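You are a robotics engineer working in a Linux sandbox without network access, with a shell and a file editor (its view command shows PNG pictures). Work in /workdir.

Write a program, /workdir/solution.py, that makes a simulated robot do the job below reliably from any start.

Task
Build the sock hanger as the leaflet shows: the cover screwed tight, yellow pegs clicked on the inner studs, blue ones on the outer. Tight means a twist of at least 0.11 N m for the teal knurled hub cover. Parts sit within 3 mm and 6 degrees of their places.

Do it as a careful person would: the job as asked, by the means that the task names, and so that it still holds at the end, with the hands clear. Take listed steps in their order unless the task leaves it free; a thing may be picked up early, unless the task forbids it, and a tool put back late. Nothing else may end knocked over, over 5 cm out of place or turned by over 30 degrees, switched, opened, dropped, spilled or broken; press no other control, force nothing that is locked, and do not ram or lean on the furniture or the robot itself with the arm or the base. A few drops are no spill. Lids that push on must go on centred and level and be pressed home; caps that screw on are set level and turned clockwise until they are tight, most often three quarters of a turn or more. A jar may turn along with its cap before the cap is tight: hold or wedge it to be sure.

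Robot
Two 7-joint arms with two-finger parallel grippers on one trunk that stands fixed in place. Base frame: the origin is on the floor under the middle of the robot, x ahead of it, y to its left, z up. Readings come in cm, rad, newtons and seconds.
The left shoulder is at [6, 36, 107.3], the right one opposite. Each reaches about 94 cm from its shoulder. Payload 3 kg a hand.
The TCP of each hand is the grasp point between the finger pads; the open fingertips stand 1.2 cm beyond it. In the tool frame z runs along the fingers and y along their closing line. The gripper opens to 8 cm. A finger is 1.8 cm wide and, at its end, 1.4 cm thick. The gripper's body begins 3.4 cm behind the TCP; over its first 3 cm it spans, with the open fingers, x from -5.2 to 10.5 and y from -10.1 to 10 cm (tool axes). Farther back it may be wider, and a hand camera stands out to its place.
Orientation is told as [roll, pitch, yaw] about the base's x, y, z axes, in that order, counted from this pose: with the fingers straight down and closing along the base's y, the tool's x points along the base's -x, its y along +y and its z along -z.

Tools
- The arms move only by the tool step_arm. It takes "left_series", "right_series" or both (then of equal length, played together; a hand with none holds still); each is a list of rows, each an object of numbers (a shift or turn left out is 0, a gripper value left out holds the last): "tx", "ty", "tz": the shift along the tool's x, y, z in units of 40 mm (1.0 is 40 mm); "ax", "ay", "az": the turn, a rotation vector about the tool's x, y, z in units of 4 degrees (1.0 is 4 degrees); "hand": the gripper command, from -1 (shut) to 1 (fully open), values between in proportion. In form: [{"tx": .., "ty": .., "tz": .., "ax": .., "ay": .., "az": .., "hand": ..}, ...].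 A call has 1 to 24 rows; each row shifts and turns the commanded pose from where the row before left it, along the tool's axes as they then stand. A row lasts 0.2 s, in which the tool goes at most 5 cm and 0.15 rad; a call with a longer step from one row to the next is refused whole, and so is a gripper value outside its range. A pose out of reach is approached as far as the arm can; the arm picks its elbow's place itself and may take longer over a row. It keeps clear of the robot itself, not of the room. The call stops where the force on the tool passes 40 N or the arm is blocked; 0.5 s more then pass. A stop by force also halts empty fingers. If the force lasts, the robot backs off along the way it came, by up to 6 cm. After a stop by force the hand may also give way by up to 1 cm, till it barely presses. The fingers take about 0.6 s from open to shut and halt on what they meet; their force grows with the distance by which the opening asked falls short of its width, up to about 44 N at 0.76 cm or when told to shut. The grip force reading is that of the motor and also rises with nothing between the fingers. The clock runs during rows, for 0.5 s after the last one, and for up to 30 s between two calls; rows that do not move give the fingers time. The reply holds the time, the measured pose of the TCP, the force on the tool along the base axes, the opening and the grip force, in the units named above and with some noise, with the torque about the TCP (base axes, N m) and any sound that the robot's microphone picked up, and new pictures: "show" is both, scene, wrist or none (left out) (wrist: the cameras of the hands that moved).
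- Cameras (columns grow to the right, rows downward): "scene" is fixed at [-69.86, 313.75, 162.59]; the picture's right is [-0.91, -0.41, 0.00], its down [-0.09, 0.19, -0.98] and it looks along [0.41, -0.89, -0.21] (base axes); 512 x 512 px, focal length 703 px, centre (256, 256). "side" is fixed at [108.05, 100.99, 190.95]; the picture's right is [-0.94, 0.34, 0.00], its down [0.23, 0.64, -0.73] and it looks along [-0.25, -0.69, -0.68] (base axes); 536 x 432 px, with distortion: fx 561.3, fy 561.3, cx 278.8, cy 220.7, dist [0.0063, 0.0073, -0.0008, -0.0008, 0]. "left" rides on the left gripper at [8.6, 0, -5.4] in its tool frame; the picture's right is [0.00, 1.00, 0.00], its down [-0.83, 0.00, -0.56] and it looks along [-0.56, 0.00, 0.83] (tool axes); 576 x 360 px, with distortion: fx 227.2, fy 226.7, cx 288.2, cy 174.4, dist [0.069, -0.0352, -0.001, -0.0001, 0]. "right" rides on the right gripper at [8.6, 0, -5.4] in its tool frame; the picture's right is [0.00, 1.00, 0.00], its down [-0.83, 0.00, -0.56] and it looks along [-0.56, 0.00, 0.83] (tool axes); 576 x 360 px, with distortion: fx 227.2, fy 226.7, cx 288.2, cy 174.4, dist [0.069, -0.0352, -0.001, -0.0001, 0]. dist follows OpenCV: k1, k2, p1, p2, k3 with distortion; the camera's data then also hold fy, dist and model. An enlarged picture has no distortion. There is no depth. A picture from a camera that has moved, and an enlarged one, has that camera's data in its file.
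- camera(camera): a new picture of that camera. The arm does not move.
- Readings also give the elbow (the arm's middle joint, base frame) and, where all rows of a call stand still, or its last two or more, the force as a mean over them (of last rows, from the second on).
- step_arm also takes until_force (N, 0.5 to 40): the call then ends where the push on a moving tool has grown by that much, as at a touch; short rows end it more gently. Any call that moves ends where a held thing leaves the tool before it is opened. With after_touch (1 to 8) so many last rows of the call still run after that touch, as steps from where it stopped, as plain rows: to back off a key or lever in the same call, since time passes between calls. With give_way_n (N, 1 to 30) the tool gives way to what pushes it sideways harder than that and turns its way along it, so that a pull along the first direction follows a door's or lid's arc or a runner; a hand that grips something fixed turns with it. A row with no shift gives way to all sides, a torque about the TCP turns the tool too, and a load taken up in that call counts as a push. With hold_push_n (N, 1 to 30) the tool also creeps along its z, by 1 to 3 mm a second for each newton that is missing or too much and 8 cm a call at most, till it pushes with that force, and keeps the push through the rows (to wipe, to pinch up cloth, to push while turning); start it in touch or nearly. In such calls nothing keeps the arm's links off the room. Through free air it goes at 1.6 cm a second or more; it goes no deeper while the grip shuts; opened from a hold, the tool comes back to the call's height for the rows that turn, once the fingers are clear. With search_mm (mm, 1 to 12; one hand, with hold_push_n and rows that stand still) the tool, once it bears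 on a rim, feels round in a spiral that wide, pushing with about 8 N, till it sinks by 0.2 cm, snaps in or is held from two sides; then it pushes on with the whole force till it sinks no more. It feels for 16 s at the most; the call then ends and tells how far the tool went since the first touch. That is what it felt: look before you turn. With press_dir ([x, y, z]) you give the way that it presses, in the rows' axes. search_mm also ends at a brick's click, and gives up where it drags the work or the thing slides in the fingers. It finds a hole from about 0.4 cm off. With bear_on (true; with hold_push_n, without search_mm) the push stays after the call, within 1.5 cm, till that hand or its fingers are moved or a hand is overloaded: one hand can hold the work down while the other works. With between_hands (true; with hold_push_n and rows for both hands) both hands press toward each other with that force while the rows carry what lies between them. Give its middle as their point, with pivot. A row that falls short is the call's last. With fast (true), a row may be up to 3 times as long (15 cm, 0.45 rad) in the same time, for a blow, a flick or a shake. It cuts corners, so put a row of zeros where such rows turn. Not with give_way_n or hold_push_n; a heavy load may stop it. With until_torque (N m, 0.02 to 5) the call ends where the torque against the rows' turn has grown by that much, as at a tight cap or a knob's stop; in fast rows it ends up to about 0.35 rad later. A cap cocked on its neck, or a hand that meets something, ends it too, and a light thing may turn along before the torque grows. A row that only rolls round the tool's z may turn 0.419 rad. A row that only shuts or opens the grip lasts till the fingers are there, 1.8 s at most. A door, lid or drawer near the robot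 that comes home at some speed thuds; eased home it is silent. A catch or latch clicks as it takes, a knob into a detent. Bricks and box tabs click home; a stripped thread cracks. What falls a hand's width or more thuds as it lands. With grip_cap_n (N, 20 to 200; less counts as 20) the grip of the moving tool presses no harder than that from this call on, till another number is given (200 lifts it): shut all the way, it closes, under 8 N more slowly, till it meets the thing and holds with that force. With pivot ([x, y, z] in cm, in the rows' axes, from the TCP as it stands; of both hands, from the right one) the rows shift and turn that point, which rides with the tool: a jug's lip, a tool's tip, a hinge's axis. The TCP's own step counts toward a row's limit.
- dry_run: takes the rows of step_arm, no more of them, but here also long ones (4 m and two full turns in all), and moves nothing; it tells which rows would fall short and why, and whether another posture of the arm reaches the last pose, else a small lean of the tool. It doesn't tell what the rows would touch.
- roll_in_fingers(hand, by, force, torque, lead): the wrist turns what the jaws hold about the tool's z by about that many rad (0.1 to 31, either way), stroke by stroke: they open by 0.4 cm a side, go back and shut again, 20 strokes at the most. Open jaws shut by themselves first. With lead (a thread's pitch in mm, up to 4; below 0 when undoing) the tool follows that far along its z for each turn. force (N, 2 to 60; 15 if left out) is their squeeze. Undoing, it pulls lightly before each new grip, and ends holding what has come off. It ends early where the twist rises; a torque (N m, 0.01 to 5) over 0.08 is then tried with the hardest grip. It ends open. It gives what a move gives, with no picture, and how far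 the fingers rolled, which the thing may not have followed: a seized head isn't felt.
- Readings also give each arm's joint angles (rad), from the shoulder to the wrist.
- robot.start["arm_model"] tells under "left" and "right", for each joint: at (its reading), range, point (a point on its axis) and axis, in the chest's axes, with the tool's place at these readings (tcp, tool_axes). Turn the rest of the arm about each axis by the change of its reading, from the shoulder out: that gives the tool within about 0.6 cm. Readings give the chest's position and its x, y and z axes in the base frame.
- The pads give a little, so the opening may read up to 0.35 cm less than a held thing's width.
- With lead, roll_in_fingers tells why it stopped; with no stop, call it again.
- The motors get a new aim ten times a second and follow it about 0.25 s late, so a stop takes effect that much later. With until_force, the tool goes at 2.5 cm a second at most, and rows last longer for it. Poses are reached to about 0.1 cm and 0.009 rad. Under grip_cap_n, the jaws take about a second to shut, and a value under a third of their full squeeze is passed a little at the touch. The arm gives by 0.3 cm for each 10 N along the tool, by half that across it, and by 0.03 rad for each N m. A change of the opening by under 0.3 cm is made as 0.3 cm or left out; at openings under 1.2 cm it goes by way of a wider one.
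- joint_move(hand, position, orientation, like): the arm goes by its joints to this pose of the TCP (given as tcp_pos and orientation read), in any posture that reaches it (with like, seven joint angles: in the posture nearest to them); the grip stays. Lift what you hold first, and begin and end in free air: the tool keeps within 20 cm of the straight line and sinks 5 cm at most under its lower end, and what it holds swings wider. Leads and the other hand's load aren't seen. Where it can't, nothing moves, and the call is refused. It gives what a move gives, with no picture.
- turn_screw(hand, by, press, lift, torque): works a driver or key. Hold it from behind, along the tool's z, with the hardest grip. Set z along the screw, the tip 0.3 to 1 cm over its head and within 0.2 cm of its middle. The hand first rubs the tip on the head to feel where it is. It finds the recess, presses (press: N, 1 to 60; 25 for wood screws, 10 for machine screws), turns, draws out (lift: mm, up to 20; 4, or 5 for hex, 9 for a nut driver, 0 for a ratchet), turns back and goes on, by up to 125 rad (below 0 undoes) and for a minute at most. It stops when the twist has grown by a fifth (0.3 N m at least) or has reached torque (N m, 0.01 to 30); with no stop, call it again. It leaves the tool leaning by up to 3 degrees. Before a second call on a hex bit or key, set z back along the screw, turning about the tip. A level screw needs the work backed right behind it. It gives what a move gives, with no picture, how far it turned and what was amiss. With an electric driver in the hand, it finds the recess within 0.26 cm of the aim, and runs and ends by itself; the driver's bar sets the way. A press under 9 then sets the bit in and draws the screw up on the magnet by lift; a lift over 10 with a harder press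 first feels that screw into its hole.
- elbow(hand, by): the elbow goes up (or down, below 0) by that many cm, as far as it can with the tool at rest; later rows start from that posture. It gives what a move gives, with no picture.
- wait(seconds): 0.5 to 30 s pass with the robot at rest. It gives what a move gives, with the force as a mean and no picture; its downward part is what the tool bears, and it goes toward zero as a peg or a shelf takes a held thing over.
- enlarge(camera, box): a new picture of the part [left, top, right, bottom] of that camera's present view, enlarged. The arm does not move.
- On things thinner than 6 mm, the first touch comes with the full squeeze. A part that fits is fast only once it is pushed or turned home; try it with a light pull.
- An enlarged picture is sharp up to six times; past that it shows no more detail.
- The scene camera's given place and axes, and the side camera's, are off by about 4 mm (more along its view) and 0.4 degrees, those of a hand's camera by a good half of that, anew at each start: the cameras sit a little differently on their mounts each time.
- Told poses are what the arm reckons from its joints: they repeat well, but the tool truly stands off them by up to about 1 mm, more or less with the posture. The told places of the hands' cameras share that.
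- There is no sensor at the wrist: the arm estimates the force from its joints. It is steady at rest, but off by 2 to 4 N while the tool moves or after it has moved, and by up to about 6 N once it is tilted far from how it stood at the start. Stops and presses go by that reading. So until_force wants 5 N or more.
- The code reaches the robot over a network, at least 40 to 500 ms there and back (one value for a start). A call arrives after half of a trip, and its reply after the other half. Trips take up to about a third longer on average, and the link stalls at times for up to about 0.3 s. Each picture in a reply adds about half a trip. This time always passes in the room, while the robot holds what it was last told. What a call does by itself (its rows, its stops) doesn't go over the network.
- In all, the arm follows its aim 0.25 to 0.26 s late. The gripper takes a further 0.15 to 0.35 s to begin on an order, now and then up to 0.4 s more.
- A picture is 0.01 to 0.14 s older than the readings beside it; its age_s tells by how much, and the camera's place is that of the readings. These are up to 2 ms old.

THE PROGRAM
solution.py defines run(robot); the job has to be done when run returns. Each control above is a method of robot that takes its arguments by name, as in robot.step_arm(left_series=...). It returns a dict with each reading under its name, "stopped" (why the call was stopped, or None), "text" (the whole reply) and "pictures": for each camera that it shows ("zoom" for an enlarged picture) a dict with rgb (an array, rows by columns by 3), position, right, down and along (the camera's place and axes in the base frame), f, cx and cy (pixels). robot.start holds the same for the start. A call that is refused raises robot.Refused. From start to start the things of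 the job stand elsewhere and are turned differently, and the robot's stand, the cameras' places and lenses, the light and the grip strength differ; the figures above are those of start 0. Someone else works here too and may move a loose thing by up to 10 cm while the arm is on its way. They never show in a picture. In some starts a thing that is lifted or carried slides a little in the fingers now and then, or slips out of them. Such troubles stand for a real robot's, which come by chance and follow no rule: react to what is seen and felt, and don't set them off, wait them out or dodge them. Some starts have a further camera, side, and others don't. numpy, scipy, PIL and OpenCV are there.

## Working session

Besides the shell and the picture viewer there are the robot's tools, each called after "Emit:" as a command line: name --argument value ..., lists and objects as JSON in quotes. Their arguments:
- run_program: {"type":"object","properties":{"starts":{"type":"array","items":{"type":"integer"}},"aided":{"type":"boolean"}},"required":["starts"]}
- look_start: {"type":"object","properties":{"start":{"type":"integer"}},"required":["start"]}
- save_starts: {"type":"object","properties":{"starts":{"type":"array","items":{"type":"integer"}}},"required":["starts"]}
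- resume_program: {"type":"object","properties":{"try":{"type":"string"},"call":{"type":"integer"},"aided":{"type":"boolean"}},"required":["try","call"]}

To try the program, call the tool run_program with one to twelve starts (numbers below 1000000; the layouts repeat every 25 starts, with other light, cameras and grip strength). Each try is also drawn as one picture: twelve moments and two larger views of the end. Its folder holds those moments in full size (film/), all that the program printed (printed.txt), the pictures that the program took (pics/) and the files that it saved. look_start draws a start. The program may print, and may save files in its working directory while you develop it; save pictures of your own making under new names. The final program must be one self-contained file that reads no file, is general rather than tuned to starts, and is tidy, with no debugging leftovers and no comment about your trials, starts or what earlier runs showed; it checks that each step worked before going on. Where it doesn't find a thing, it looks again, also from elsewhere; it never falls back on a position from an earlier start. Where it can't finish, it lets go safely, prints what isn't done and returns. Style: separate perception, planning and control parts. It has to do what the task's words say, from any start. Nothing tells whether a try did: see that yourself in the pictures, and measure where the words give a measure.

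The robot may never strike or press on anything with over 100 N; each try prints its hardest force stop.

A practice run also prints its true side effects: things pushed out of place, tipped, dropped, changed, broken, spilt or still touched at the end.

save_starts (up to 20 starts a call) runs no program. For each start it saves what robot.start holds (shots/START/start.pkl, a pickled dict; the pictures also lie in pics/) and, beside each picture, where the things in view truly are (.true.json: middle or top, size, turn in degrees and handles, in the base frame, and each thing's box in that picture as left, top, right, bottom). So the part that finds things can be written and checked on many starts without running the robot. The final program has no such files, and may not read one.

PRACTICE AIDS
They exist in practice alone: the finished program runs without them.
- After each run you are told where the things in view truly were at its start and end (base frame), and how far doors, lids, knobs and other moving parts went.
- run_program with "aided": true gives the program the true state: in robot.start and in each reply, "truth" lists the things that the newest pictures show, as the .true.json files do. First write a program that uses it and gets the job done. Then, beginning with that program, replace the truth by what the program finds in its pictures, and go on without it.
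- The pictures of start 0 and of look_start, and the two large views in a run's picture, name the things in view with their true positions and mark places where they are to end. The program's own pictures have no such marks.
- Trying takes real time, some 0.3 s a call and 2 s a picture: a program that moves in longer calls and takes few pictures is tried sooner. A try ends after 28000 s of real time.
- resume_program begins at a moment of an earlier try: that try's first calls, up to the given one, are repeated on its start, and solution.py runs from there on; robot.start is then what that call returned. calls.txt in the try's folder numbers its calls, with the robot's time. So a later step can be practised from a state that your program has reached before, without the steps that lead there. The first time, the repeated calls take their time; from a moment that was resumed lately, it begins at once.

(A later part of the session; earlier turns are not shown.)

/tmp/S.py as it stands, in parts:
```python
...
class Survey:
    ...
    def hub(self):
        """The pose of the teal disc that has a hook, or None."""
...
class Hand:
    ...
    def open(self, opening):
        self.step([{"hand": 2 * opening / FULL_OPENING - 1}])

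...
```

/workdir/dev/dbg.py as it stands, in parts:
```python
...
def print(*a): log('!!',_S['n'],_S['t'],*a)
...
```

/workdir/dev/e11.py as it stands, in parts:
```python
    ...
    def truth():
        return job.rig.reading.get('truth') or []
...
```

```bash
cd /workdir; for d in runs/029_*; do echo "== $d"; grep -E "DROP|^!!|Traceback|Error" $d/log.txt | cut -c1-130; done
```

```text
== runs/029_start600
!! 132 231.4 Looking the table over again: the arm part is not in the jaws.
  DROP 266 yellow row 2 [ 82.62 -38.24  86.87]
!! 267 492.9 Looking the table over again: the yellow part is not in the jaws.
  DROP 331 yellow row 1 [ 85.14 -31.24  86.85]
!! 332 601.8 Looking the table over again: the yellow part is not in the jaws.
!! 575 1028.1 The sock hanger is built.
== runs/029_start603
  DROP 118 arm row 1 [83.3  31.12 76.71]
!! 119 216.3 Looking the table over again: the left hand did not get to where it was sent.
  DROP 121 arm row 0 [80.84 30.7  78.08]
!! 124 222.8 Looking the table over again: the arm part is not in the jaws.
  DROP 159 arm row 1 [82.85 27.69 77.75]
!! 160 298.7 Looking the table over again: the arm part is not in the jaws.
  DROP 406 yellow row 1 [ 83.65 -26.66  86.81]
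!! 407 754.5 Looking the table over again: the yellow part is not in the jaws.
!! 664 1247.0 The sock hanger is built.
== runs/029_start604
  DROP 264 yellow row 1 [ 82.53 -25.57  87.49]
!! 265 422.6 Looking the table over again: the yellow part is not in the jaws.
  DROP 299 yellow row 0 [ 87.11 -31.53  84.41]
!! 300 476.2 Looking the table over again: the yellow part is not in the jaws.
  DROP 335 yellow row 1 [ 87.81 -26.66  86.92]
!! 336 537.7 Looking the table over again: the yellow part is not in the jaws.
!! 353 None Looking the table over again: the yellow part is not where it was.
!! 406 None Looking the table over again: the blue part is not where it was.
  DROP 552 blue row 0 [ 82.53 -18.95  84.79]
!! 553 931.8 Looking the table over again: the blue part is not in the jaws.
!! 783 1337.4 The sock hanger is built.
== runs/029_start605
  DROP 287 yellow row 0 [ 82.3  -16.76  84.26]
!! 288 467.8 Looking the table over again: the yellow part is not in the jaws.
  DROP 358 yellow row 0 [ 84.32 -28.07  84.4 ]
!! 359 582.7 Looking the table over again: the yellow part is not in the jaws.
  DROP 377 yellow row 1 [ 84.2  -28.07  86.72]
!! 378 619.8 Looking the table over again: the yellow part is not in the jaws.
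  DROP 562 blue row 2 [ 85.18 -19.46  82.05]
!! 563 928.9 Looking the table over again: the blue part is not in the jaws.
!! 772 1344.6 The sock hanger is built.
== runs/029_start608
!! 52 None Looking the table over again: the arm part is not where it was.
!! 75 153.4 Looking the table over again: the arm part is not in the jaws.
!! 109 None Looking the table over again: the arm part is not where it was.
!! 156 310.7 Looking the table over again: the arm part is not in the jaws.
!! 209 411.2 Looking the table over again: the arm part is not in the jaws.
  DROP 340 arm row 1 [84.1  32.56 76.52]
!! 341 611.0 Looking the table over again: the left hand did not get to where it was sent.
  DROP 519 yellow row 1 [ 87.19 -28.47  87.27]
!! 520 919.6 Looking the table over again: the yellow part is not in the jaws.
  DROP 557 yellow row 2 [ 87.16 -33.52  87.26]
!! 558 1003.5 Looking the table over again: the yellow part is not in the jaws.
  DROP 650 blue row 2 [ 84.97 -39.    83.3 ]
!! 651 1184.8 Looking the table over again: the blue part is not in the jaws.
!! 666 None Looking the table over again: the yellow part is not where it was.
!! 691 None Looking the table over again: the blue part is not where it was.
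!! 749 1372.2 Looking the table over again: the blue part is not in the jaws.
!! 830 1548.2 Looking the table over again: the blue part is not in the jaws.
!! 898 None Looking the table over again: the yellow part is not where it was.
!! 955 1789.7 Looking the table over again: the blue part is not in the jaws.
!! 1006 1884.2 Looking the table over again: the blue part is not in the jaws.
!! 1229 2272.2 Looking the table over again: the blue part is not in the jaws.
!! 1254 2323.0 Looking the table over again: the blue part is not in the jaws.
!! 1443 2677.2 The sock hanger is built.
== runs/029_start609
  DROP 121 arm row 1 [89.29 27.34 77.8 ]
!! 122 214.1 Looking the table over again: the arm part is not in the jaws.
  DROP 146 arm row 2 [85.49 29.35 77.81]
!! 147 263.3 Looking the table over again: the arm part is not in the jaws.
  DROP 365 yellow row 0 [ 85.34 -25.61  84.76]
!! 366 643.6 Looking the table over again: the yellow part is not in the jaws.
  DROP 524 blue row 2 [ 84.28 -24.9   81.88]
!! 525 908.6 Looking the table over again: the blue part is not in the jaws.
!! 546 None Looking the table over again: the blue part is not where it was.
!! 805 1513.6 The sock hanger is built.
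== runs/029_start611
  DROP 123 arm row 1 [87.67 30.22 77.68]
!! 124 224.5 Looking the table over again: the arm part is not in the jaws.
  DROP 282 yellow row 0 [ 84.72 -32.45  84.21]
!! 283 532.5 Looking the table over again: the yellow part is not in the jaws.
  DROP 301 yellow row 0 [ 84.77 -32.46  84.35]
!! 302 572.9 Looking the table over again: the yellow part is not in the jaws.
  DROP 332 yellow row 2 [ 84.73 -32.36  86.8 ]
!! 333 632.9 Looking the table over again: the yellow part is not in the jaws.
!! 730 1400.3 The sock hanger is built.
== runs/029_start614
  DROP 124 arm row 2 [81.63 25.25 76.52]
!! 125 197.6 Looking the table over again: the arm part is not in the jaws.
  DROP 149 arm row 2 [81.65 21.8  77.65]
!! 150 248.0 Looking the table over again: the arm part is not in the jaws.
  DROP 298 yellow row 2 [ 82.68 -33.15  86.84]
!! 299 507.9 Looking the table over again: the yellow part is not in the jaws.
  DROP 317 yellow row 2 [ 82.66 -33.27  86.8 ]
!! 318 542.3 Looking the table over again: the yellow part is not in the jaws.
!! 407 None Looking the table over again: the yellow part is not where it was.
!! 663 1131.9 The sock hanger is built.
== runs/029_start621
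!! 52 None Looking the table over again: the arm part is not where it was.
  DROP 302 yellow row 1 [ 85.56 -22.38  87.22]
!! 303 494.9 Looking the table over again: the yellow part is not in the jaws.
  DROP 321 yellow row 2 [ 85.57 -17.38  86.72]
!! 322 532.0 Looking the table over again: the yellow part is not in the jaws.
  DROP 359 yellow row 2 [ 85.66 -22.28  87.43]
!! 360 607.0 Looking the table over again: the yellow part is not in the jaws.
  DROP 560 blue row 1 [ 85.73 -27.25  87.41]
!! 561 927.5 Looking the table over again: the blue part is not in the jaws.
!! 576 None Looking the table over again: the blue part is not where it was.
!! 610 1019.7 Looking the table over again: the blue part is not in the jaws.
!! 661 1109.2 Looking the table over again: the blue part is not in the jaws.
!! 889 1517.8 The sock hanger is built.
== runs/029_start624
!! 115 192.5 Looking the table over again: the arm part is not in the jaws.
!! 139 241.3 Looking the table over again: the arm part is not in the jaws.
  DROP 328 yellow row 0 [ 83.14 -31.37  84.54]
!! 329 566.7 Looking the table over again: the yellow part is not in the jaws.
  DROP 483 blue row 1 [ 82.59 -15.38  87.38]
!! 484 814.3 Looking the table over again: the blue part is not in the jaws.
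!! 582 997.6 The sock hanger is built.
```

```bash
cd /workdir; cat > dev/t26.py <<'EOF'
"""final true errors of all parts, from truth.jsonl"""
import sys,json,math,numpy as np
def wrap(a,p): return (a+p/2)%p-p/2
for d in sys.argv[1:]:
    L=[json.loads(l) for l in open(d+'/truth.jsonl')]
    seen={}
    for l in L[-4:]:
        for t in l['truth']:
            if 'hanger' in t['name'] or 'cover' in t['name']: seen[(t['name'],round(t['centre'][0]/2),round(t['centre'][1]/2))]=t
    T=list(seen.values()); hub=[t for t in T if 'hanger hub' in t['name']][0]; c=np.array([t for t in T if 'cover' in t['name']][0]['centre'][:2])
    out={}
    for t in T:
        k='arm' if ' arm' in t['name'] else 'yellow' if 'yellow' in t['name'] else 'blue' if 'blue' in t['name'] else None
        if not k: continue
        v=np.array(t['centre'][:2])-c; a=math.degrees(math.atan2(v[1],v[0])); da=wrap(a-hub['yaw'],60)
        out.setdefault(k,[]).append((round(a-da),round(wrap(t['yaw']-hub['yaw'],60),1),round(math.radians(da)*np.linalg.norm(v)*10,1)))
    print(d)
    for k,v in out.items(): print('  %6s'%k,' '.join('%4d:%+.1f°/%+.1fmm'%x for x in sorted(v)))
EOF
python dev/t26.py runs/029_start6{00,09,11,05,24}; tail -1 runs/029_start600/truth.jsonl | cut -c1-900
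```

```text
runs/029_start600
     arm -149:+1.0°/+0.6mm  -89:+0.0°/+0.4mm  -29:-1.0°/-1.5mm   31:+0.0°/-0.2mm   91:+0.0°/-0.6mm  151:+1.0°/+0.7mm
  yellow -149:+0.0°/+0.3mm  -89:-1.0°/-0.6mm  -29:+0.0°/-0.8mm   31:+0.0°/-0.6mm   91:+1.0°/-0.5mm  151:+1.0°/+1.1mm
    blue  -29:+4.0°/-1.9mm   91:+4.0°/-0.5mm
runs/029_start609
     arm -144:+0.0°/-0.0mm  -84:+0.0°/-0.4mm  -24:+0.0°/-0.4mm   36:+1.0°/+0.6mm   96:+0.0°/+0.5mm  156:+0.0°/+0.5mm
  yellow -144:+0.0°/-1.1mm  -84:+0.0°/-0.1mm  -24:+0.0°/-0.3mm   36:+0.0°/+0.3mm   96:+1.0°/-0.2mm  156:-1.0°/-0.3mm
    blue  -24:+4.0°/-0.7mm   96:+3.0°/+0.8mm
runs/029_start611
     arm -149:+0.0°/-0.2mm  -89:+1.0°/+0.4mm  -29:+0.0°/+0.2mm   31:+0.0°/-0.7mm   91:+0.0°/-0.6mm  151:+0.0°/-0.2mm
  yellow -149:+0.0°/-0.1mm  -89:+1.0°/+0.5mm  -29:+0.0°/+0.6mm   31:+0.0°/-0.6mm   91:+0.0°/-0.5mm  151:+1.0°/-0.3mm
    blue  -89:+5.0°/+0.5mm  -29:+2.0°/+0.3mm
runs/029_start605
     arm -147:+1.0°/+1.6mm  -87:+2.0°/+1.3mm  -27:+1.0°/+1.1mm   33:+2.0°/+1.6mm   93:+0.0°/-0.7mm  153:+1.0°/+1.1mm
  yellow -147:+2.0°/+2.2mm  -87:+2.0°/+1.4mm  -27:+2.0°/+1.1mm   33:+2.0°/+1.3mm   93:+0.0°/-0.6mm  153:+1.0°/+0.7mm
    blue  -27:+3.0°/+2.9mm  153:+4.0°/+0.7mm
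runs/029_start624
     arm -173:+2.0°/+2.1mm -113:+2.0°/+2.4mm  -53:+1.0°/+1.4mm    7:+1.0°/+0.9mm   67:+0.0°/+0.2mm  127:+2.0°/+2.6mm
  yellow -173:+1.0°/+2.3mm -113:+2.0°/+1.7mm  -53:+1.0°/+1.0mm    7:+1.0°/+1.2mm   67:+1.0°/+0.4mm  127:+1.0°/+1.6mm
    blue  -53:+2.0°/+2.1mm    7:+1.0°/+2.2mm
{"n": 574, "truth": [{"name": "teal hanger hub", "centre": [62.4, 1.8, 75.3], "size": [10.0, 19.2, 3.0], "yaw": 91.0, "tilt": 0, "foot_top_z": [73.8, 76.8]}, {"name": "white hanger arm", "centre": [74.7, 6.5, 75.1], "size": [13.6, 1.4, 2.3], "yaw": 31.0, "tilt": 0, "foot_top_z": [74.0, 76.3]}, {"name": "white hanger arm", "centre": [74.8, -2.6, 75.1], "size": [13.6, 1.4, 2.3], "yaw": -30.0, "tilt": 0, "foot_top_z": [74.0, 76.3]}, {"name": "white hanger arm", "centre": [66.9, 10.9, 75.1], "size": [13.6, 1.4, 2.3], "yaw": 91.0, "tilt": 0, "foot_top_z": [74.0, 76.3]}, {"name": "white hanger arm", "centre": [59.1, 6.2, 75.1], "size": [13.6, 1.4, 2.3], "yaw": 152.0, "tilt": 0, "foot_top_z": [74.0, 76.3]}, {"name": "white hanger arm", "centre": [59.3, -2.8, 75.1], "size": [13.6, 1.4, 2.3], "yaw": -148.0, "tilt": 0, "foot_top_z": [74.0, 76.3]}, {"name": "white hanger arm", "centre": [67.2, -7.2
```

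```bash
cd /workdir; grep -vE "TRUTH" runs/029_start608/log.txt | grep -B7 "part is not in the jaws" | cut -c1-190 | grep -vE "^--" | head -110
```

```text
    70 t=145.6 l10 p=[77.64 17.19 81.21] a=[-1.55 -0.  ] F=[-0.8  0.6 -0.7] Mz=0.17 w=2.39 j=[-0.1  1.   0.5  1.3 -0.5  1.  -1.1] 
  FIT 71 rest arm s=0.91 n=263 at=[ 77.55  20.7   73.94 -89.02] d=[-0.02  0.03 -0.    0.    0.    0.02]
    72 t=149.0 l6 p=[77.56 17.53 75.6 ] a=[-1.56 -0.  ] F=[-1.9 -1.5  1. ] Mz=0.25 w=2.39 j=[-0.1  1.1  0.5  1.3 -0.5  0.9 -1. ] 
    73 t=150.0 l2 p=[77.63 17.37 75.72] a=[-1.56 -0.  ] F=[-2.2  0.4 -0.7] Mz=0.1 w=2.39 j=[-0.1  1.1  0.5  1.3 -0.5  0.9 -1. ] 
    74 t=151.2 l1 p=[77.63 17.37 75.71] a=[-1.56 -0.  ] F=[-2.2  0.3 -0.7] Mz=0.1 w=1.32 j=[-0.1  1.1  0.5  1.3 -0.5  0.9 -1. ] 
  TOOK arm left spoke 5 grip [ 3.3   0.    1.75 -0.    0.    1.33] tool [-1.56 -0.  ] goal [ 68.7    3.08  73.94 -95.85] up 1.0 cost 2.06
    75 t=153.4 l11 p=[69.37  1.71 79.31] a=[-1.66  0.  ] F=[-0.7  0.2 -0.9] Mz=0.21 w=0.0 j=[ 0.1  1.   0.5  1.4 -0.6  0.9 -0.9] stopped in row 9 (left hand): the held thing left the tool; t
!! 75 153.4 Looking the table over again: the arm part is not in the jaws.
  SCAN 152 s=0.87 n=675 a[ 74.3   4.1 -90.8] -> a[ 74.8   4.1 -91.6](z75.3 up[-0.1  -0.98 -0.18]) low 0.0
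> set_aside 152 t=None arm
> take 152 t=None 
    153 t=306.3 l9 p=[74.49  8.74 82.24] a=[-1.59  0.1 ] F=[-0.5 -0.4 -0.9] Mz=-0.01 w=2.36 j=[-0.   1.   0.6  1.3 -0.7  1.1 -0.9] 
  FIT 154 rest arm s=0.74 n=312 at=[ 73.82   9.99  76.14 -91.73] d=[-0.03  0.01  0.01  0.   -0.   -0.09]
    155 t=309.6 l5 p=[74.6   8.91 76.7 ] a=[-1.6  0.1] F=[-0.3  0.4  0.4] Mz=0.12 w=2.36 j=[ 0.   1.1  0.6  1.2 -0.7  1.  -0.9] 
    156 t=310.7 l1 p=[74.61  8.9  76.72] a=[-1.61  0.1 ] F=[-0.4 -0.1  0.4] Mz=0.12 w=0.95 j=[ 0.   1.1  0.6  1.2 -0.7  1.  -0.9] 
!! 156 310.7 Looking the table over again: the arm part is not in the jaws.
    205 t=403.4 l12 p=[74.16  0.39 81.36] a=[-1.63  0.1 ] F=[-0.5  0.6 -0.5] Mz=0.12 w=2.45 j=[ 0.2  1.1  0.5  1.  -0.6  1.2 -0.9] 
  FIT 206 rest arm s=0.74 n=284 at=[ 74.01   9.86  76.13 -94.01] d=[-0.02 -0.01  0.   -0.   -0.   -0.18]
    207 t=406.8 l5 p=[74.06  0.27 75.9 ] a=[-1.65  0.1 ] F=[-1.  -0.5  1.1] Mz=0.33 w=2.45 j=[ 0.3  1.2  0.4  0.9 -0.6  1.1 -0.9] 
    208 t=408.0 l1 p=[74.04  0.25 75.96] a=[-1.65  0.1 ] F=[-0.4 -0.2  1.3] Mz=0.18 w=1.3 j=[ 0.3  1.2  0.4  1.  -0.6  1.1 -0.9] 
  TOOK arm left spoke None grip [ 9.5  -0.85  0.73 -0.    0.    1.25] tool [-1.65  0.1 ] goal [ 73.27  38.9   74.64 -90.  ] up 0.0 cost 4.53
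> put_down 208 t=408.0 left 
    209 t=411.2 l13 p=[74.   29.46 76.62] a=[-1.57 -0.  ] F=[-0.9 -0.9  4.6] Mz=0.15 w=0.73 j=[-0.3  0.9  0.5  1.6 -0.6  0.8 -1.2] 
!! 209 411.2 Looking the table over again: the arm part is not in the jaws.
  FIT 516 rest peg s=0.92 n=530 at=[ 87.23 -28.48  74.75  90.37] d=[-0.08 -0.07  0.01  0.12 -0.18 -0.1 ]
    517 t=915.9 r5 p=[ 87.18 -28.45  79.52] a=[-3.13  0.35] F=[ 0.5 -0.6  2. ] Mz=0.1 w=2.66 j=[-0.1  1.1  0.3  1.2 -0.5  0.6 -2.8] 
    518 t=917.1 r1 p=[ 87.18 -28.45  79.48] a=[-3.13  0.35] F=[ 0.6 -0.6  1.9] Mz=0.1 w=1.71 j=[-0.1  1.1  0.3  1.2 -0.5  0.6 -2.8] 
  TOOK yellow right spoke 2 grip [0.   0.   4.7  1.57 0.35 1.65] tool [-3.13  0.35] goal [71.56 14.78 75.34 76.63] up 1.0 cost 4.1
    519 t=918.4 r3 p=[ 87.19 -28.47  87.27] a=[-3.13  0.35] F=[0.2 0.3 0.7] Mz=0.06 w=2.92 j=[-0.2  1.   0.4  1.2 -0.5  0.7 -2.8] 
  DROP 519 yellow row 1 [ 87.19 -28.47  87.27]
    520 t=919.6 r1 p=[ 87.2  -28.47  87.37] a=[-3.13  0.35] F=[-0.1  0.2  1.2] Mz=0.1 w=0.0 j=[-0.2  1.   0.4  1.2 -0.5  0.7 -2.8] 
!! 520 919.6 Looking the table over again: the yellow part is not in the jaws.
  FIT 554 rest peg s=0.94 n=533 at=[ 87.17 -33.5   74.75  90.08] d=[-0.12 -0.14  0.01  0.01  0.01 -0.23]
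    555 t=999.6 r5 p=[ 87.16 -33.51  79.39] a=[ 0.   -0.09] F=[0.5 0.  1.4] Mz=0.08 w=2.75 j=[ 0.1  1.3 -0.1  0.8  0.1  1.   0. ] 
    556 t=1000.8 r1 p=[ 87.17 -33.51  79.41] a=[-0.01 -0.09] F=[0.4 0.  1.5] Mz=0.06 w=1.71 j=[ 0.1  1.3 -0.1  0.8  0.1  1.   0. ] 
  TOOK yellow right spoke 1 grip [ 0.    0.    4.7  -1.57 -0.1   1.65] tool [-0.01 -0.09] goal [ 64.9   13.84  75.34 118.69] up 1.0 cost 2.0
    557 t=1002.3 r4 p=[ 87.16 -33.52  87.26] a=[-0.01 -0.1 ] F=[0.6 0.1 0.7] Mz=0.04 w=2.9 j=[ 0.1  1.1 -0.1  0.9  0.   1.1  0. ] 
  DROP 557 yellow row 2 [ 87.16 -33.52  87.26]
    558 t=1003.5 r1 p=[ 87.16 -33.53  87.28] a=[-0.01 -0.1 ] F=[0.6 0.1 0.7] Mz=0.03 w=0.0 j=[ 0.1  1.1 -0.1  0.9  0.   1.1  0. ] 
!! 558 1003.5 Looking the table over again: the yellow part is not in the jaws.
    648 t=1180.5 r6 p=[ 87.66 -37.89  79.43] a=[3.09 0.1 ] F=[-0.1  0.6  0.7] Mz=0.05 w=2.72 j=[-0.1  1.3  0.3  0.7 -0.3  1.  -3. ] 
    649 t=1181.5 r1 p=[ 87.66 -37.89  79.45] a=[3.09 0.1 ] F=[0.  0.6 0.9] Mz=0.04 w=1.69 j=[-0.1  1.3  0.3  0.7 -0.3  1.  -3. ] 
  TOOK blue right spoke None grip [0.   0.   4.7  1.57 0.1  1.65] tool [3.09 0.1 ] goal [ 71.   -45.    73.94  90.  ] up 1.0 cost 3.71
> put_down 649 t=1181.5 right 
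    650 t=1183.6 r4 p=[ 84.97 -39.    83.3 ] a=[3.1 0.1] F=[ 0.3 -0.7  0.9] Mz=0.06 w=2.86 j=[-0.2  1.1  0.3  1.1 -0.3  0.9 -3. ] 
  DROP 650 blue row 2 [ 84.97 -39.    83.3 ]
    651 t=1184.8 r1 p=[ 84.98 -39.07  83.3 ] a=[3.1 0.1] F=[ 0.2 -0.4  0.4] Mz=0.09 w=0.0 j=[-0.2  1.1  0.3  1.1 -0.3  0.9 -3. ] 
!! 651 1184.8 Looking the table over again: the blue part is not in the jaws.
    745 t=1365.1 r12 p=[ 82.06 -32.88  85.07] a=[-3.11  0.01] F=[ 1.4 -0.1  0.5] Mz=0.19 w=2.71 j=[-0.4  1.1  0.6  1.2 -0.6  1.1 -2.9] 
  FIT 746 rest peg s=0.93 n=525 at=[ 82.   -32.91  74.75  91.71] d=[-0.06 -0.07  0.01  0.19 -0.07  0.06]
    747 t=1368.6 r6 p=[ 82.01 -32.84  79.41] a=[-3.12 -0.  ] F=[-0.3  0.   1.3] Mz=0.13 w=2.71 j=[-0.3  1.1  0.6  1.1 -0.6  1.  -2.9] 
    748 t=1369.8 r1 p=[ 82.01 -32.86  79.41] a=[-3.12 -0.  ] F=[-0.1 -0.1  1.4] Mz=0.13 w=1.69 j=[-0.3  1.1  0.6  1.1 -0.6  1.  -2.9] 
  TOOK blue right spoke None grip [0.   0.   4.7  1.57 0.   1.65] tool [-3.12 -0.  ] goal [ 71.   -27.    73.94  90.  ] up 1.0 cost 1.41
> put_down 748 t=1369.8 right 
    749 t=1372.2 r8 p=[ 70.98 -26.97  79.38] a=[ 3.14 -0.  ] F=[0.7 0.6 1.1] Mz=0.18 w=0.75 j=[-0.4  0.9  0.6  1.7 -0.7  0.8 -2.6] 
!! 749 1372.2 Looking the table over again: the blue part is not in the jaws.
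  FIT 826 rest peg s=0.88 n=489 at=[ 64.31 -12.52  74.62 -42.21] d=[ 0.16  0.11  0.01  0.08 -0.09  2.79]
> set_aside 826 t=None blue
> take 826 t=None 
    827 t=1543.8 r17 p=[ 89.82 -22.17  81.98] a=[3.03 0.57] F=[0.1 1.  2.1] Mz=0.05 w=2.49 j=[-0.1  1.2  0.4  1.1 -1.   0.5 -2.3] 
  FIT 828 rest peg s=0.73 n=442 at=[ 89.68 -22.42  75.33  83.39] d=[ 0.01 -0.3   0.    0.02  0.02 -1.37]
    829 t=1547.2 r6 p=[ 89.82 -22.37  76.41] a=[2.99 0.57] F=[ 0.8 -0.5  2.2] Mz=0.29 w=2.49 j=[-0.   1.3  0.4  0.9 -1.   0.5 -2.2] 
    830 t=1548.2 r1 p=[ 89.81 -22.37  76.47] a=[2.99 0.57] F=[ 1.  -0.2  3.1] Mz=0.26 w=1.97 j=[-0.   1.3  0.4  0.9 -1.   0.5 -2.2] 
!! 830 1548.2 Looking the table over again: the blue part is not in the jaws.
> set_aside 950 t=None blue
> take 950 t=None 
    951 t=1784.3 r24 p=[ 90.39 -22.26  82.46] a=[2.77 0.51] F=[ 1.  -0.5  2.7] Mz=0.16 w=2.49 j=[ 0.1  1.2  0.1  0.9 -0.6  0.6 -2.2] 
    952 t=1785.1 r1 p=[ 90.4  -22.27  82.21] a=[2.77 0.51] F=[ 1.3 -0.1  2.8] Mz=0.17 w=2.49 j=[ 0.1  1.2  0.1  0.9 -0.6  0.6 -2.2] 
  FIT 953 rest peg s=0.88 n=412 at=[ 89.93 -22.14  75.72  69.41] d=[ 0.01 -0.06  0.01 -0.04 -0.    0.31]
    954 t=1788.5 r5 p=[ 90.35 -22.24  76.8 ] a=[2.77 0.51] F=[ 0.2 -0.3  2.7] Mz=0.27 w=2.49 j=[ 0.2  1.4  0.1  0.8 -0.6  0.6 -2.2] 
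    955 t=1789.7 r1 p=[ 90.33 -22.25  76.76] a=[2.78 0.51] F=[-0.2 -0.5  2.8] Mz=0.24 w=1.96 j=[ 0.2  1.3  0.1  0.8 -0.6  0.6 -2.2] 
!! 955 1789.7 Looking the table over again: the blue part is not in the jaws.
  SCAN 1002 s=0.81 n=732 b[ 92.7 -23.1   0. ] -> b[ 92.9 -23.2  69.4](z75.1 up[-0.04  0.98 -0.19]) low -0.03
> set_aside 1002 t=None blue
> take 1002 t=None 
    1003 t=1879.6 r4 p=[ 90.57 -22.34  82.4 ] a=[2.77 0.51] F=[ 1.8 -0.6  1.9] Mz=0.25 w=2.4 j=[ 0.2  1.2 -0.   0.9 -0.5  0.6 -2.3] 
  FIT 1004 rest peg s=0.91 n=414 at=[ 90.02 -22.15  75.74  69.49] d=[ 0.   -0.07  0.   -0.06  0.01  0.08]
    1005 t=1882.9 r6 p=[ 90.45 -22.3   76.79] a=[2.77 0.51] F=[1.2 0.  2.3] Mz=0.14 w=2.4 j=[ 0.2  1.3 -0.   0.8 -0.5  0.6 -2.3] 
    1006 t=1884.2 r1 p=[ 90.44 -22.3   76.78] a=[2.77 0.51] F=[ 0.9 -0.2  2.8] Mz=0.17 w=1.96 j=[ 0.2  1.3 -0.   0.8 -0.5  0.6 -2.3] 
!! 1006 1884.2 Looking the table over again: the blue part is not in the jaws.
  SCAN 1225 s=0.78 n=739 b[ 93.2 -25.7  67. ](z75.1 up[-0.05  0.98 -0.19]) -> b[ 93.5 -25.5 100.8](z75.0 up[ 0.05  0.98 -0.17]) low -0.06
> set_aside 1225 t=None blue
> take 1225 t=None 
    1226 t=2267.4 r5 p=[ 90.92 -25.91  82.21] a=[-2.94  0.53] F=[0.1 0.4 2.9] Mz=0.18 w=2.45 j=[-0.2  1.3  0.6  1.  -0.8  0.5 -2.9] 
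  FIT 1227 rest peg s=0.87 n=440 at=[ 90.44 -26.24  75.65 101.18] d=[-0.01 -0.09  0.01  0.04 -0.01  0.37]
    1228 t=2270.9 r5 p=[ 90.93 -26.16  76.77] a=[-2.94  0.52] F=[0.6 0.3 2.2] Mz=0.19 w=2.45 j=[-0.2  1.4  0.6  0.9 -0.8  0.5 -2.9] 
    1229 t=2272.2 r1 p=[ 90.92 -26.16  76.76] a=[-2.94  0.52] F=[0.2 0.3 2.3] Mz=0.19 w=1.96 j=[-0.2  1.4  0.6  0.9 -0.8  0.5 -2.9] 
!! 1229 2272.2 Looking the table over again: the blue part is not in the jaws.
  SCAN 1250 s=0.79 n=737 b[ 93.3 -25.4   0. ] -> b[ 93.5 -25.5 101.5](z75.1 up[ 0.07  0.98 -0.17]) low -0.04
> set_aside 1250 t=None blue
> take 1250 t=None 
    1251 t=2318.6 r4 p=[ 91.   -26.07  82.19] a=[-2.93  0.53] F=[1.1 0.6 3.2] Mz=0.1 w=2.44 j=[-0.2  1.3  0.6  1.  -0.8  0.5 -2.9] 
  FIT 1252 rest peg s=0.86 n=434 at=[ 90.47 -26.25  75.64 101.91] d=[ 0.02 -0.05  0.01  0.01 -0.02  0.38]
    1253 t=2321.9 r5 p=[ 90.93 -26.2   76.73] a=[-2.92  0.53] F=[1.2 0.9 2.8] Mz=0.18 w=2.44 j=[-0.2  1.4  0.5  0.9 -0.8  0.5 -2.9] 
    1254 t=2323.0 r1 p=[ 90.92 -26.18  76.75] a=[-2.92  0.53] F=[1.1 0.8 3.5] Mz=0.19 w=1.96 j=[-0.2  1.4  0.5  0.9 -0.8  0.5 -2.9] 
!! 1254 2323.0 Looking the table over again: the blue part is not in the jaws.
```

```bash
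cd /workdir; for s in 600 611 609; do echo == $s; grep -E "SEAT .* (yellow|blue)|> straighten|HANGER|TOOK (blue)" runs/029_start$s/log.txt | cut -c1-150 | tail -32; done
```

```text
== 600
  HANGER 233 hub [67.34  1.93 74.08  7.65] skews [ 1.   3.9  0.2  3.6 -0.3  3.7] s [0.78 0.83 0.82 0.8  0.81 0.8 ]
  SEAT 247 yellow [-0.01  0.05  0.03 -0.44  0.14  0.2 ]
  SEAT 261 yellow [-0.03  0.11  0.06  1.57  0.47 -0.78]
  SEAT 294 yellow [ 0.01  0.03  0.06 -1.46 -0.39  0.28]
  SEAT 309 yellow [-0.05  0.07  0.06 -0.85  0.32  0.31]
  SEAT 325 yellow [-0.11  0.07  0.06 -0.7   0.45 -0.59]
  SEAT 360 yellow [-0.04  0.02  0.07 -0.18  0.02  0.48]
  TOOK blue right spoke 5 grip [ 0.    0.    4.7  -1.57  0.    1.65] tool [ 0.49 -0.  ] goal [ 76.7   -9.41  75.45 131.1 ] up 1.0 cost 0.09
  SEAT 379 blue [ 0.    0.1   0.07 -0.74  0.16  0.18]
  TOOK blue right spoke 2 grip [ 0.    0.    4.7  -1.57  0.    1.65] tool [0.48 0.  ] goal [ 58.05  13.05  75.45 128.43] up 1.0 cost 0.07
  SEAT 394 blue [0.   0.16 0.07 0.8  0.12 0.51]
  TOOK blue right spoke 3 grip [ 0.    0.    4.7  -1.57  0.    1.65] tool [ 0.48 -0.  ] goal [  52.89   -0.96   75.45 -168.47] up 1.0 cost 0.15
  SEAT 409 blue [-0.11  0.01  0.08  1.22 -0.54 -0.24]
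  TOOK blue right spoke 4 grip [ 0.    0.    4.7  -1.57  0.    1.65] tool [ 0.47 -0.  ] goal [ 61.71 -11.81  75.44  67.97] up 1.0 cost 0.25
  SEAT 424 blue [-0.02  0.11  0.08 -0.26  0.32  0.39]
  TOOK blue right spoke 1 grip [ 0.    0.    4.7  -1.57  0.    1.65] tool [0.48 0.  ] goal [ 77.46  -8.    75.47 137.22] up 1.0 cost 0.09
  SEAT 457 blue [ 0.    0.08  0.08  0.95 -0.26  0.72]
  TOOK blue right spoke 0 grip [ 0.    0.    4.7  -1.57 -0.15  1.65] tool [ 0.48 -0.15] goal [ 62.64 -12.    75.47  73.24] up 1.0 cost 2.25
  SEAT 472 blue [-0.    0.09  0.07 -3.2   0.03  0.44]
  SEAT 478 blue [ 0.06  0.09  0.09 -0.17  0.02  0.09]
  HANGER 481 hub [  66.99    2.08   74.09 -108.6 ] skews [1.3 4.  0.9 4.5 0.6 3.9] s [0.89 0.89 0.84 0.89 0.89 0.88]
> straighten 481 t=None 
  SEAT 488 blue [-0.01 -0.08 -0.05  0.72 -0.65  0.01]
  HANGER 498 hub [  67.02    2.11   74.09 -108.6 ] skews [ 1.1  3.6  0.7 -0.1 -0.   3.5] s [0.91 0.9  0.89 0.73 0.87 0.92]
  HANGER 513 hub [  67.07    2.02   74.07 -153.8 ] skews [ 0.9  3.4  0.3 -0.1  0.1  3.6] s [0.9  0.87 0.88 0.89 0.89 0.88]
> straighten 513 t=None 
  SEAT 522 blue [ 0.15  0.04 -0.   -0.34 -0.11 -0.38]
  HANGER 532 hub [  67.02    2.03   74.07 -153.9 ] skews [ 0.8  0.2  0.3 -0.   0.1  3.6] s [0.92 0.75 0.9  0.9  0.89 0.87]
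  HANGER 547 hub [ 66.97   1.93  74.07 150.9 ] skews [ 1.   0.7  0.4 -0.1  0.2  3.9] s [0.89 0.9  0.89 0.91 0.89 0.83]
> straighten 547 t=None 
  SEAT 554 blue [ 0.04 -0.05  0.02  0.04  0.1   0.63]
  HANGER 564 hub [ 67.07   1.96  74.07 151.1 ] skews [ 0.9  0.4  0.1 -0.8  0.1 -0.2] s [0.91 0.88 0.91 0.9  0.9  0.66]
== 611
  TOOK blue right spoke 2 grip [ 0.    0.    4.7  -1.57  0.    1.65] tool [ 0.54 -0.  ] goal [ 61.93  15.7   75.44 111.37] up 1.0 cost 0.22
  SEAT 498 blue [ 0.05  0.1   0.09  0.06  0.04 -0.6 ]
  TOOK blue right spoke 4 grip [ 0.    0.    4.7  -1.57  0.    1.65] tool [ 0.54 -0.01] goal [57.83 -9.16 75.44 51.16] up 1.0 cost 0.8
  SEAT 511 blue [-0.01 -0.04  0.07  0.71 -0.02 -0.57]
  TOOK blue right spoke 1 grip [ 0.    0.    4.7  -1.57 -0.3   1.65] tool [ 0.54 -0.3 ] goal [ 61.1   15.4   75.44 114.55] up 1.0 cost 3.39
  SEAT 538 blue [ 0.06  0.08  0.08 -0.64 -0.05  0.39]
  HANGER 541 hub [67.09  2.1  74.02 52.43] skews [3.8 1.2 3.1 1.2 3.5 1.5] s [0.89 0.9  0.86 0.9  0.88 0.91]
> straighten 541 t=None 
  SEAT 548 blue [-0.01  0.09  0.02 -0.65  0.68 -0.01]
  HANGER 558 hub [67.07  2.11 74.02 52.43] skews [-0.3  1.5  3.3  1.4  3.5  1.6] s [0.68 0.89 0.84 0.89 0.88 0.89]
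> straighten 558 t=None 
  SEAT 565 blue [ 0.04  0.05  0.03 -0.27  0.36  0.52]
  HANGER 575 hub [67.07  2.11 74.02 52.43] skews [-0.2  0.3  3.1  1.2  3.4  1.4] s [0.89 0.89 0.83 0.89 0.84 0.89]
> straighten 575 t=None 
  SEAT 584 blue [ 0.05  0.07  0.03 -0.25  0.35  0.05]
  HANGER 594 hub [67.09  2.09 74.02 52.33] skews [0.  0.8 3.2 1.2 0.5 1.5] s [0.87 0.89 0.86 0.9  0.82 0.87]
  HANGER 605 hub [ 67.04   2.03  74.04 -33.27] skews [-0.3  0.8  3.9  1.9  0.7  1.4] s [0.92 0.88 0.86 0.81 0.92 0.86]
> straighten 605 t=None 
  SEAT 612 blue [ 0.01  0.06 -0.02 -0.64  0.06  0.61]
  HANGER 622 hub [ 66.99   2.04  74.04 -33.37] skews [-0.1  0.8  0.2  2.   0.9  1.2] s [0.89 0.89 0.65 0.87 0.89 0.85]
  HANGER 637 hub [ 67.11   1.99  74.04 -88.77] skews [0.1 0.9 0.7 2.6 1.3 1.7] s [0.89 0.89 0.9  0.88 0.85 0.9 ]
> straighten 637 t=None 
  SEAT 644 blue [ 0.03 -0.07 -0.01 -0.49  0.24  0.03]
  HANGER 654 hub [ 67.14   2.02  74.04 -89.27] skews [0.4 0.7 1.  1.  1.7 1.5] s [0.86 0.89 0.86 0.8  0.84 0.93]
  HANGER 669 hub [  67.05    1.97   74.04 -154.17] skews [0.2 0.5 0.5 0.9 2.1 1.7] s [0.92 0.84 0.91 0.91 0.9  0.87]
> straighten 669 t=None 
  SEAT 676 blue [-0.01  0.02  0.01 -0.3  -0.28  2.09]
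  HANGER 686 hub [  67.01    1.94   74.04 -154.17] skews [ 0.1  0.5  0.8  1.  -0.3  1.5] s [0.92 0.9  0.89 0.97 0.75 0.9 ]
  HANGER 702 hub [ 67.07   2.18  74.04 150.73] skews [ 0.3  0.5  0.5  0.6 -0.1  1.8] s [0.84 0.91 0.85 0.88 0.91 0.85]
> straighten 702 t=None 
  SEAT 709 blue [-0.02  0.02 -0.01 -0.35 -0.16  0.15]
  HANGER 719 hub [ 67.05   2.17  74.04 150.63] skews [ 0.4  0.5  0.9  0.6 -0.1  0.2] s [0.88 0.93 0.89 0.9  0.91 0.82]
== 609
  TOOK blue right spoke 5 grip [0.   0.   4.7  1.57 0.   1.65] tool [-2.88 -0.  ] goal [58.83 -9.89 75.38 54.03] up 1.0 cost 0.17
  SEAT 480 blue [ 0.05 -0.02  0.1   0.84  0.03 -0.05]
  TOOK blue right spoke 4 grip [ 0.    0.    4.7  -1.57  0.    1.65] tool [ 0.25 -0.  ] goal [ 53.08   3.42  75.36 174.14] up 1.0 cost 0.27
  SEAT 494 blue [-0.08  0.15  0.09 -1.44  0.12  0.06]
  TOOK blue right spoke 1 grip [ 0.    0.    4.7  -1.57  0.    1.65] tool [0.24 0.  ] goal [ 64.22 -12.36  75.42  79.86] up 1.0 cost 0.25
  SEAT 519 blue [-0.1   0.07  0.06 -0.72  0.2  -0.04]
  TOOK blue right spoke 2 grip [ 0.    0.    4.7  -1.57 -0.1   1.65] tool [ 0.24 -0.1 ] goal [ 77.88  -7.46  75.42 140.29] up 1.0 cost 1.71
  TOOK blue right spoke None grip [ 0.    0.85  0.3  -1.57 -1.57  1.25] tool [1.18 0.01] goal [ 80.   -45.2   74.68 180.  ] up 0.0 cost 2.04
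  TOOK blue right spoke None grip [0.   1.07 4.65 1.57 1.2  1.6 ] tool [-1.58 -0.37] goal [ 74.   -42.    74.02 180.  ] up 1.0 cost 3.33
  TOOK blue right spoke 2 grip [0.   0.   4.7  1.57 0.   1.65] tool [-1.57 -0.01] goal [ 77.95  -7.59  75.42 -40.28] up 1.0 cost 0.49
  SEAT 653 blue [-0.01 -0.06  0.06  0.15  0.37  0.31]
  HANGER 655 hub [  67.01    1.91   74.01 -164.82] skews [3.1 3.9 3.3 4.  4.3 3.3] s [0.89 0.91 0.91 0.88 0.84 0.88]
> straighten 655 t=None 
  SEAT 662 blue [ 0.25  0.02  0.03 -0.9   0.16  0.26]
  HANGER 672 hub [  67.08    1.99   74.01 -164.52] skews [ 2.9  3.4  2.6  3.5 -0.3  3.4] s [0.93 0.94 0.92 0.9  0.59 0.89]
> straighten 672 t=None 
  SEAT 681 blue [ 0.11  0.1   0.04 -0.08  0.64  1.1 ]
  HANGER 691 hub [  67.08    2.01   74.01 -165.02] skews [3.6 1.1 3.2 4.2 0.5 4.1] s [0.86 0.86 0.89 0.9  0.89 0.89]
  HANGER 707 hub [ 67.07   1.72  74.02 150.18] skews [ 3.2  1.   2.8  3.4 -0.3  3.4] s [0.88 0.89 0.9  0.91 0.9  0.89]
> straighten 707 t=None 
  SEAT 714 blue [ 0.25  0.03  0.02 -0.47  0.14  0.45]
  HANGER 724 hub [ 67.05   1.75  74.02 150.38] skews [ 3.1  0.8  2.5  3.1 -0.6  0.1] s [0.93 0.91 0.89 0.91 0.93 0.7 ]
> straighten 724 t=None 
  SEAT 733 blue [ 0.08  0.11  0.01 -0.02  0.28  0.52]
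  HANGER 743 hub [ 67.13   1.64  74.02 150.08] skews [3.2 0.5 0.2 3.7 0.6 1. ] s [0.92 0.91 0.87 0.92 0.93 0.85]
  HANGER 758 hub [66.96  1.78 74.02 95.58] skews [3.4 0.3 0.1 3.3 0.  0.9] s [0.87 0.91 0.92 0.91 0.9  0.94]
> straighten 758 t=None 
  SEAT 765 blue [ 0.22 -0.02 -0.01  0.17  0.16 -0.3 ]
  HANGER 775 hub [66.99  1.79 74.02 95.68] skews [ 0.4  0.1 -0.1  3.  -0.2  0.9] s [0.68 0.9  0.87 0.91 0.92 0.93]
> straighten 775 t=None 
  SEAT 784 blue [ 0.12  0.17 -0.01  0.27 -0.03  0.24]
  HANGER 794 hub [67.01  1.76 74.02 95.88] skews [ 0.3 -0.1 -0.6 -0.3 -0.4  0.7] s [0.89 0.88 0.9  0.82 0.92 0.92]
```

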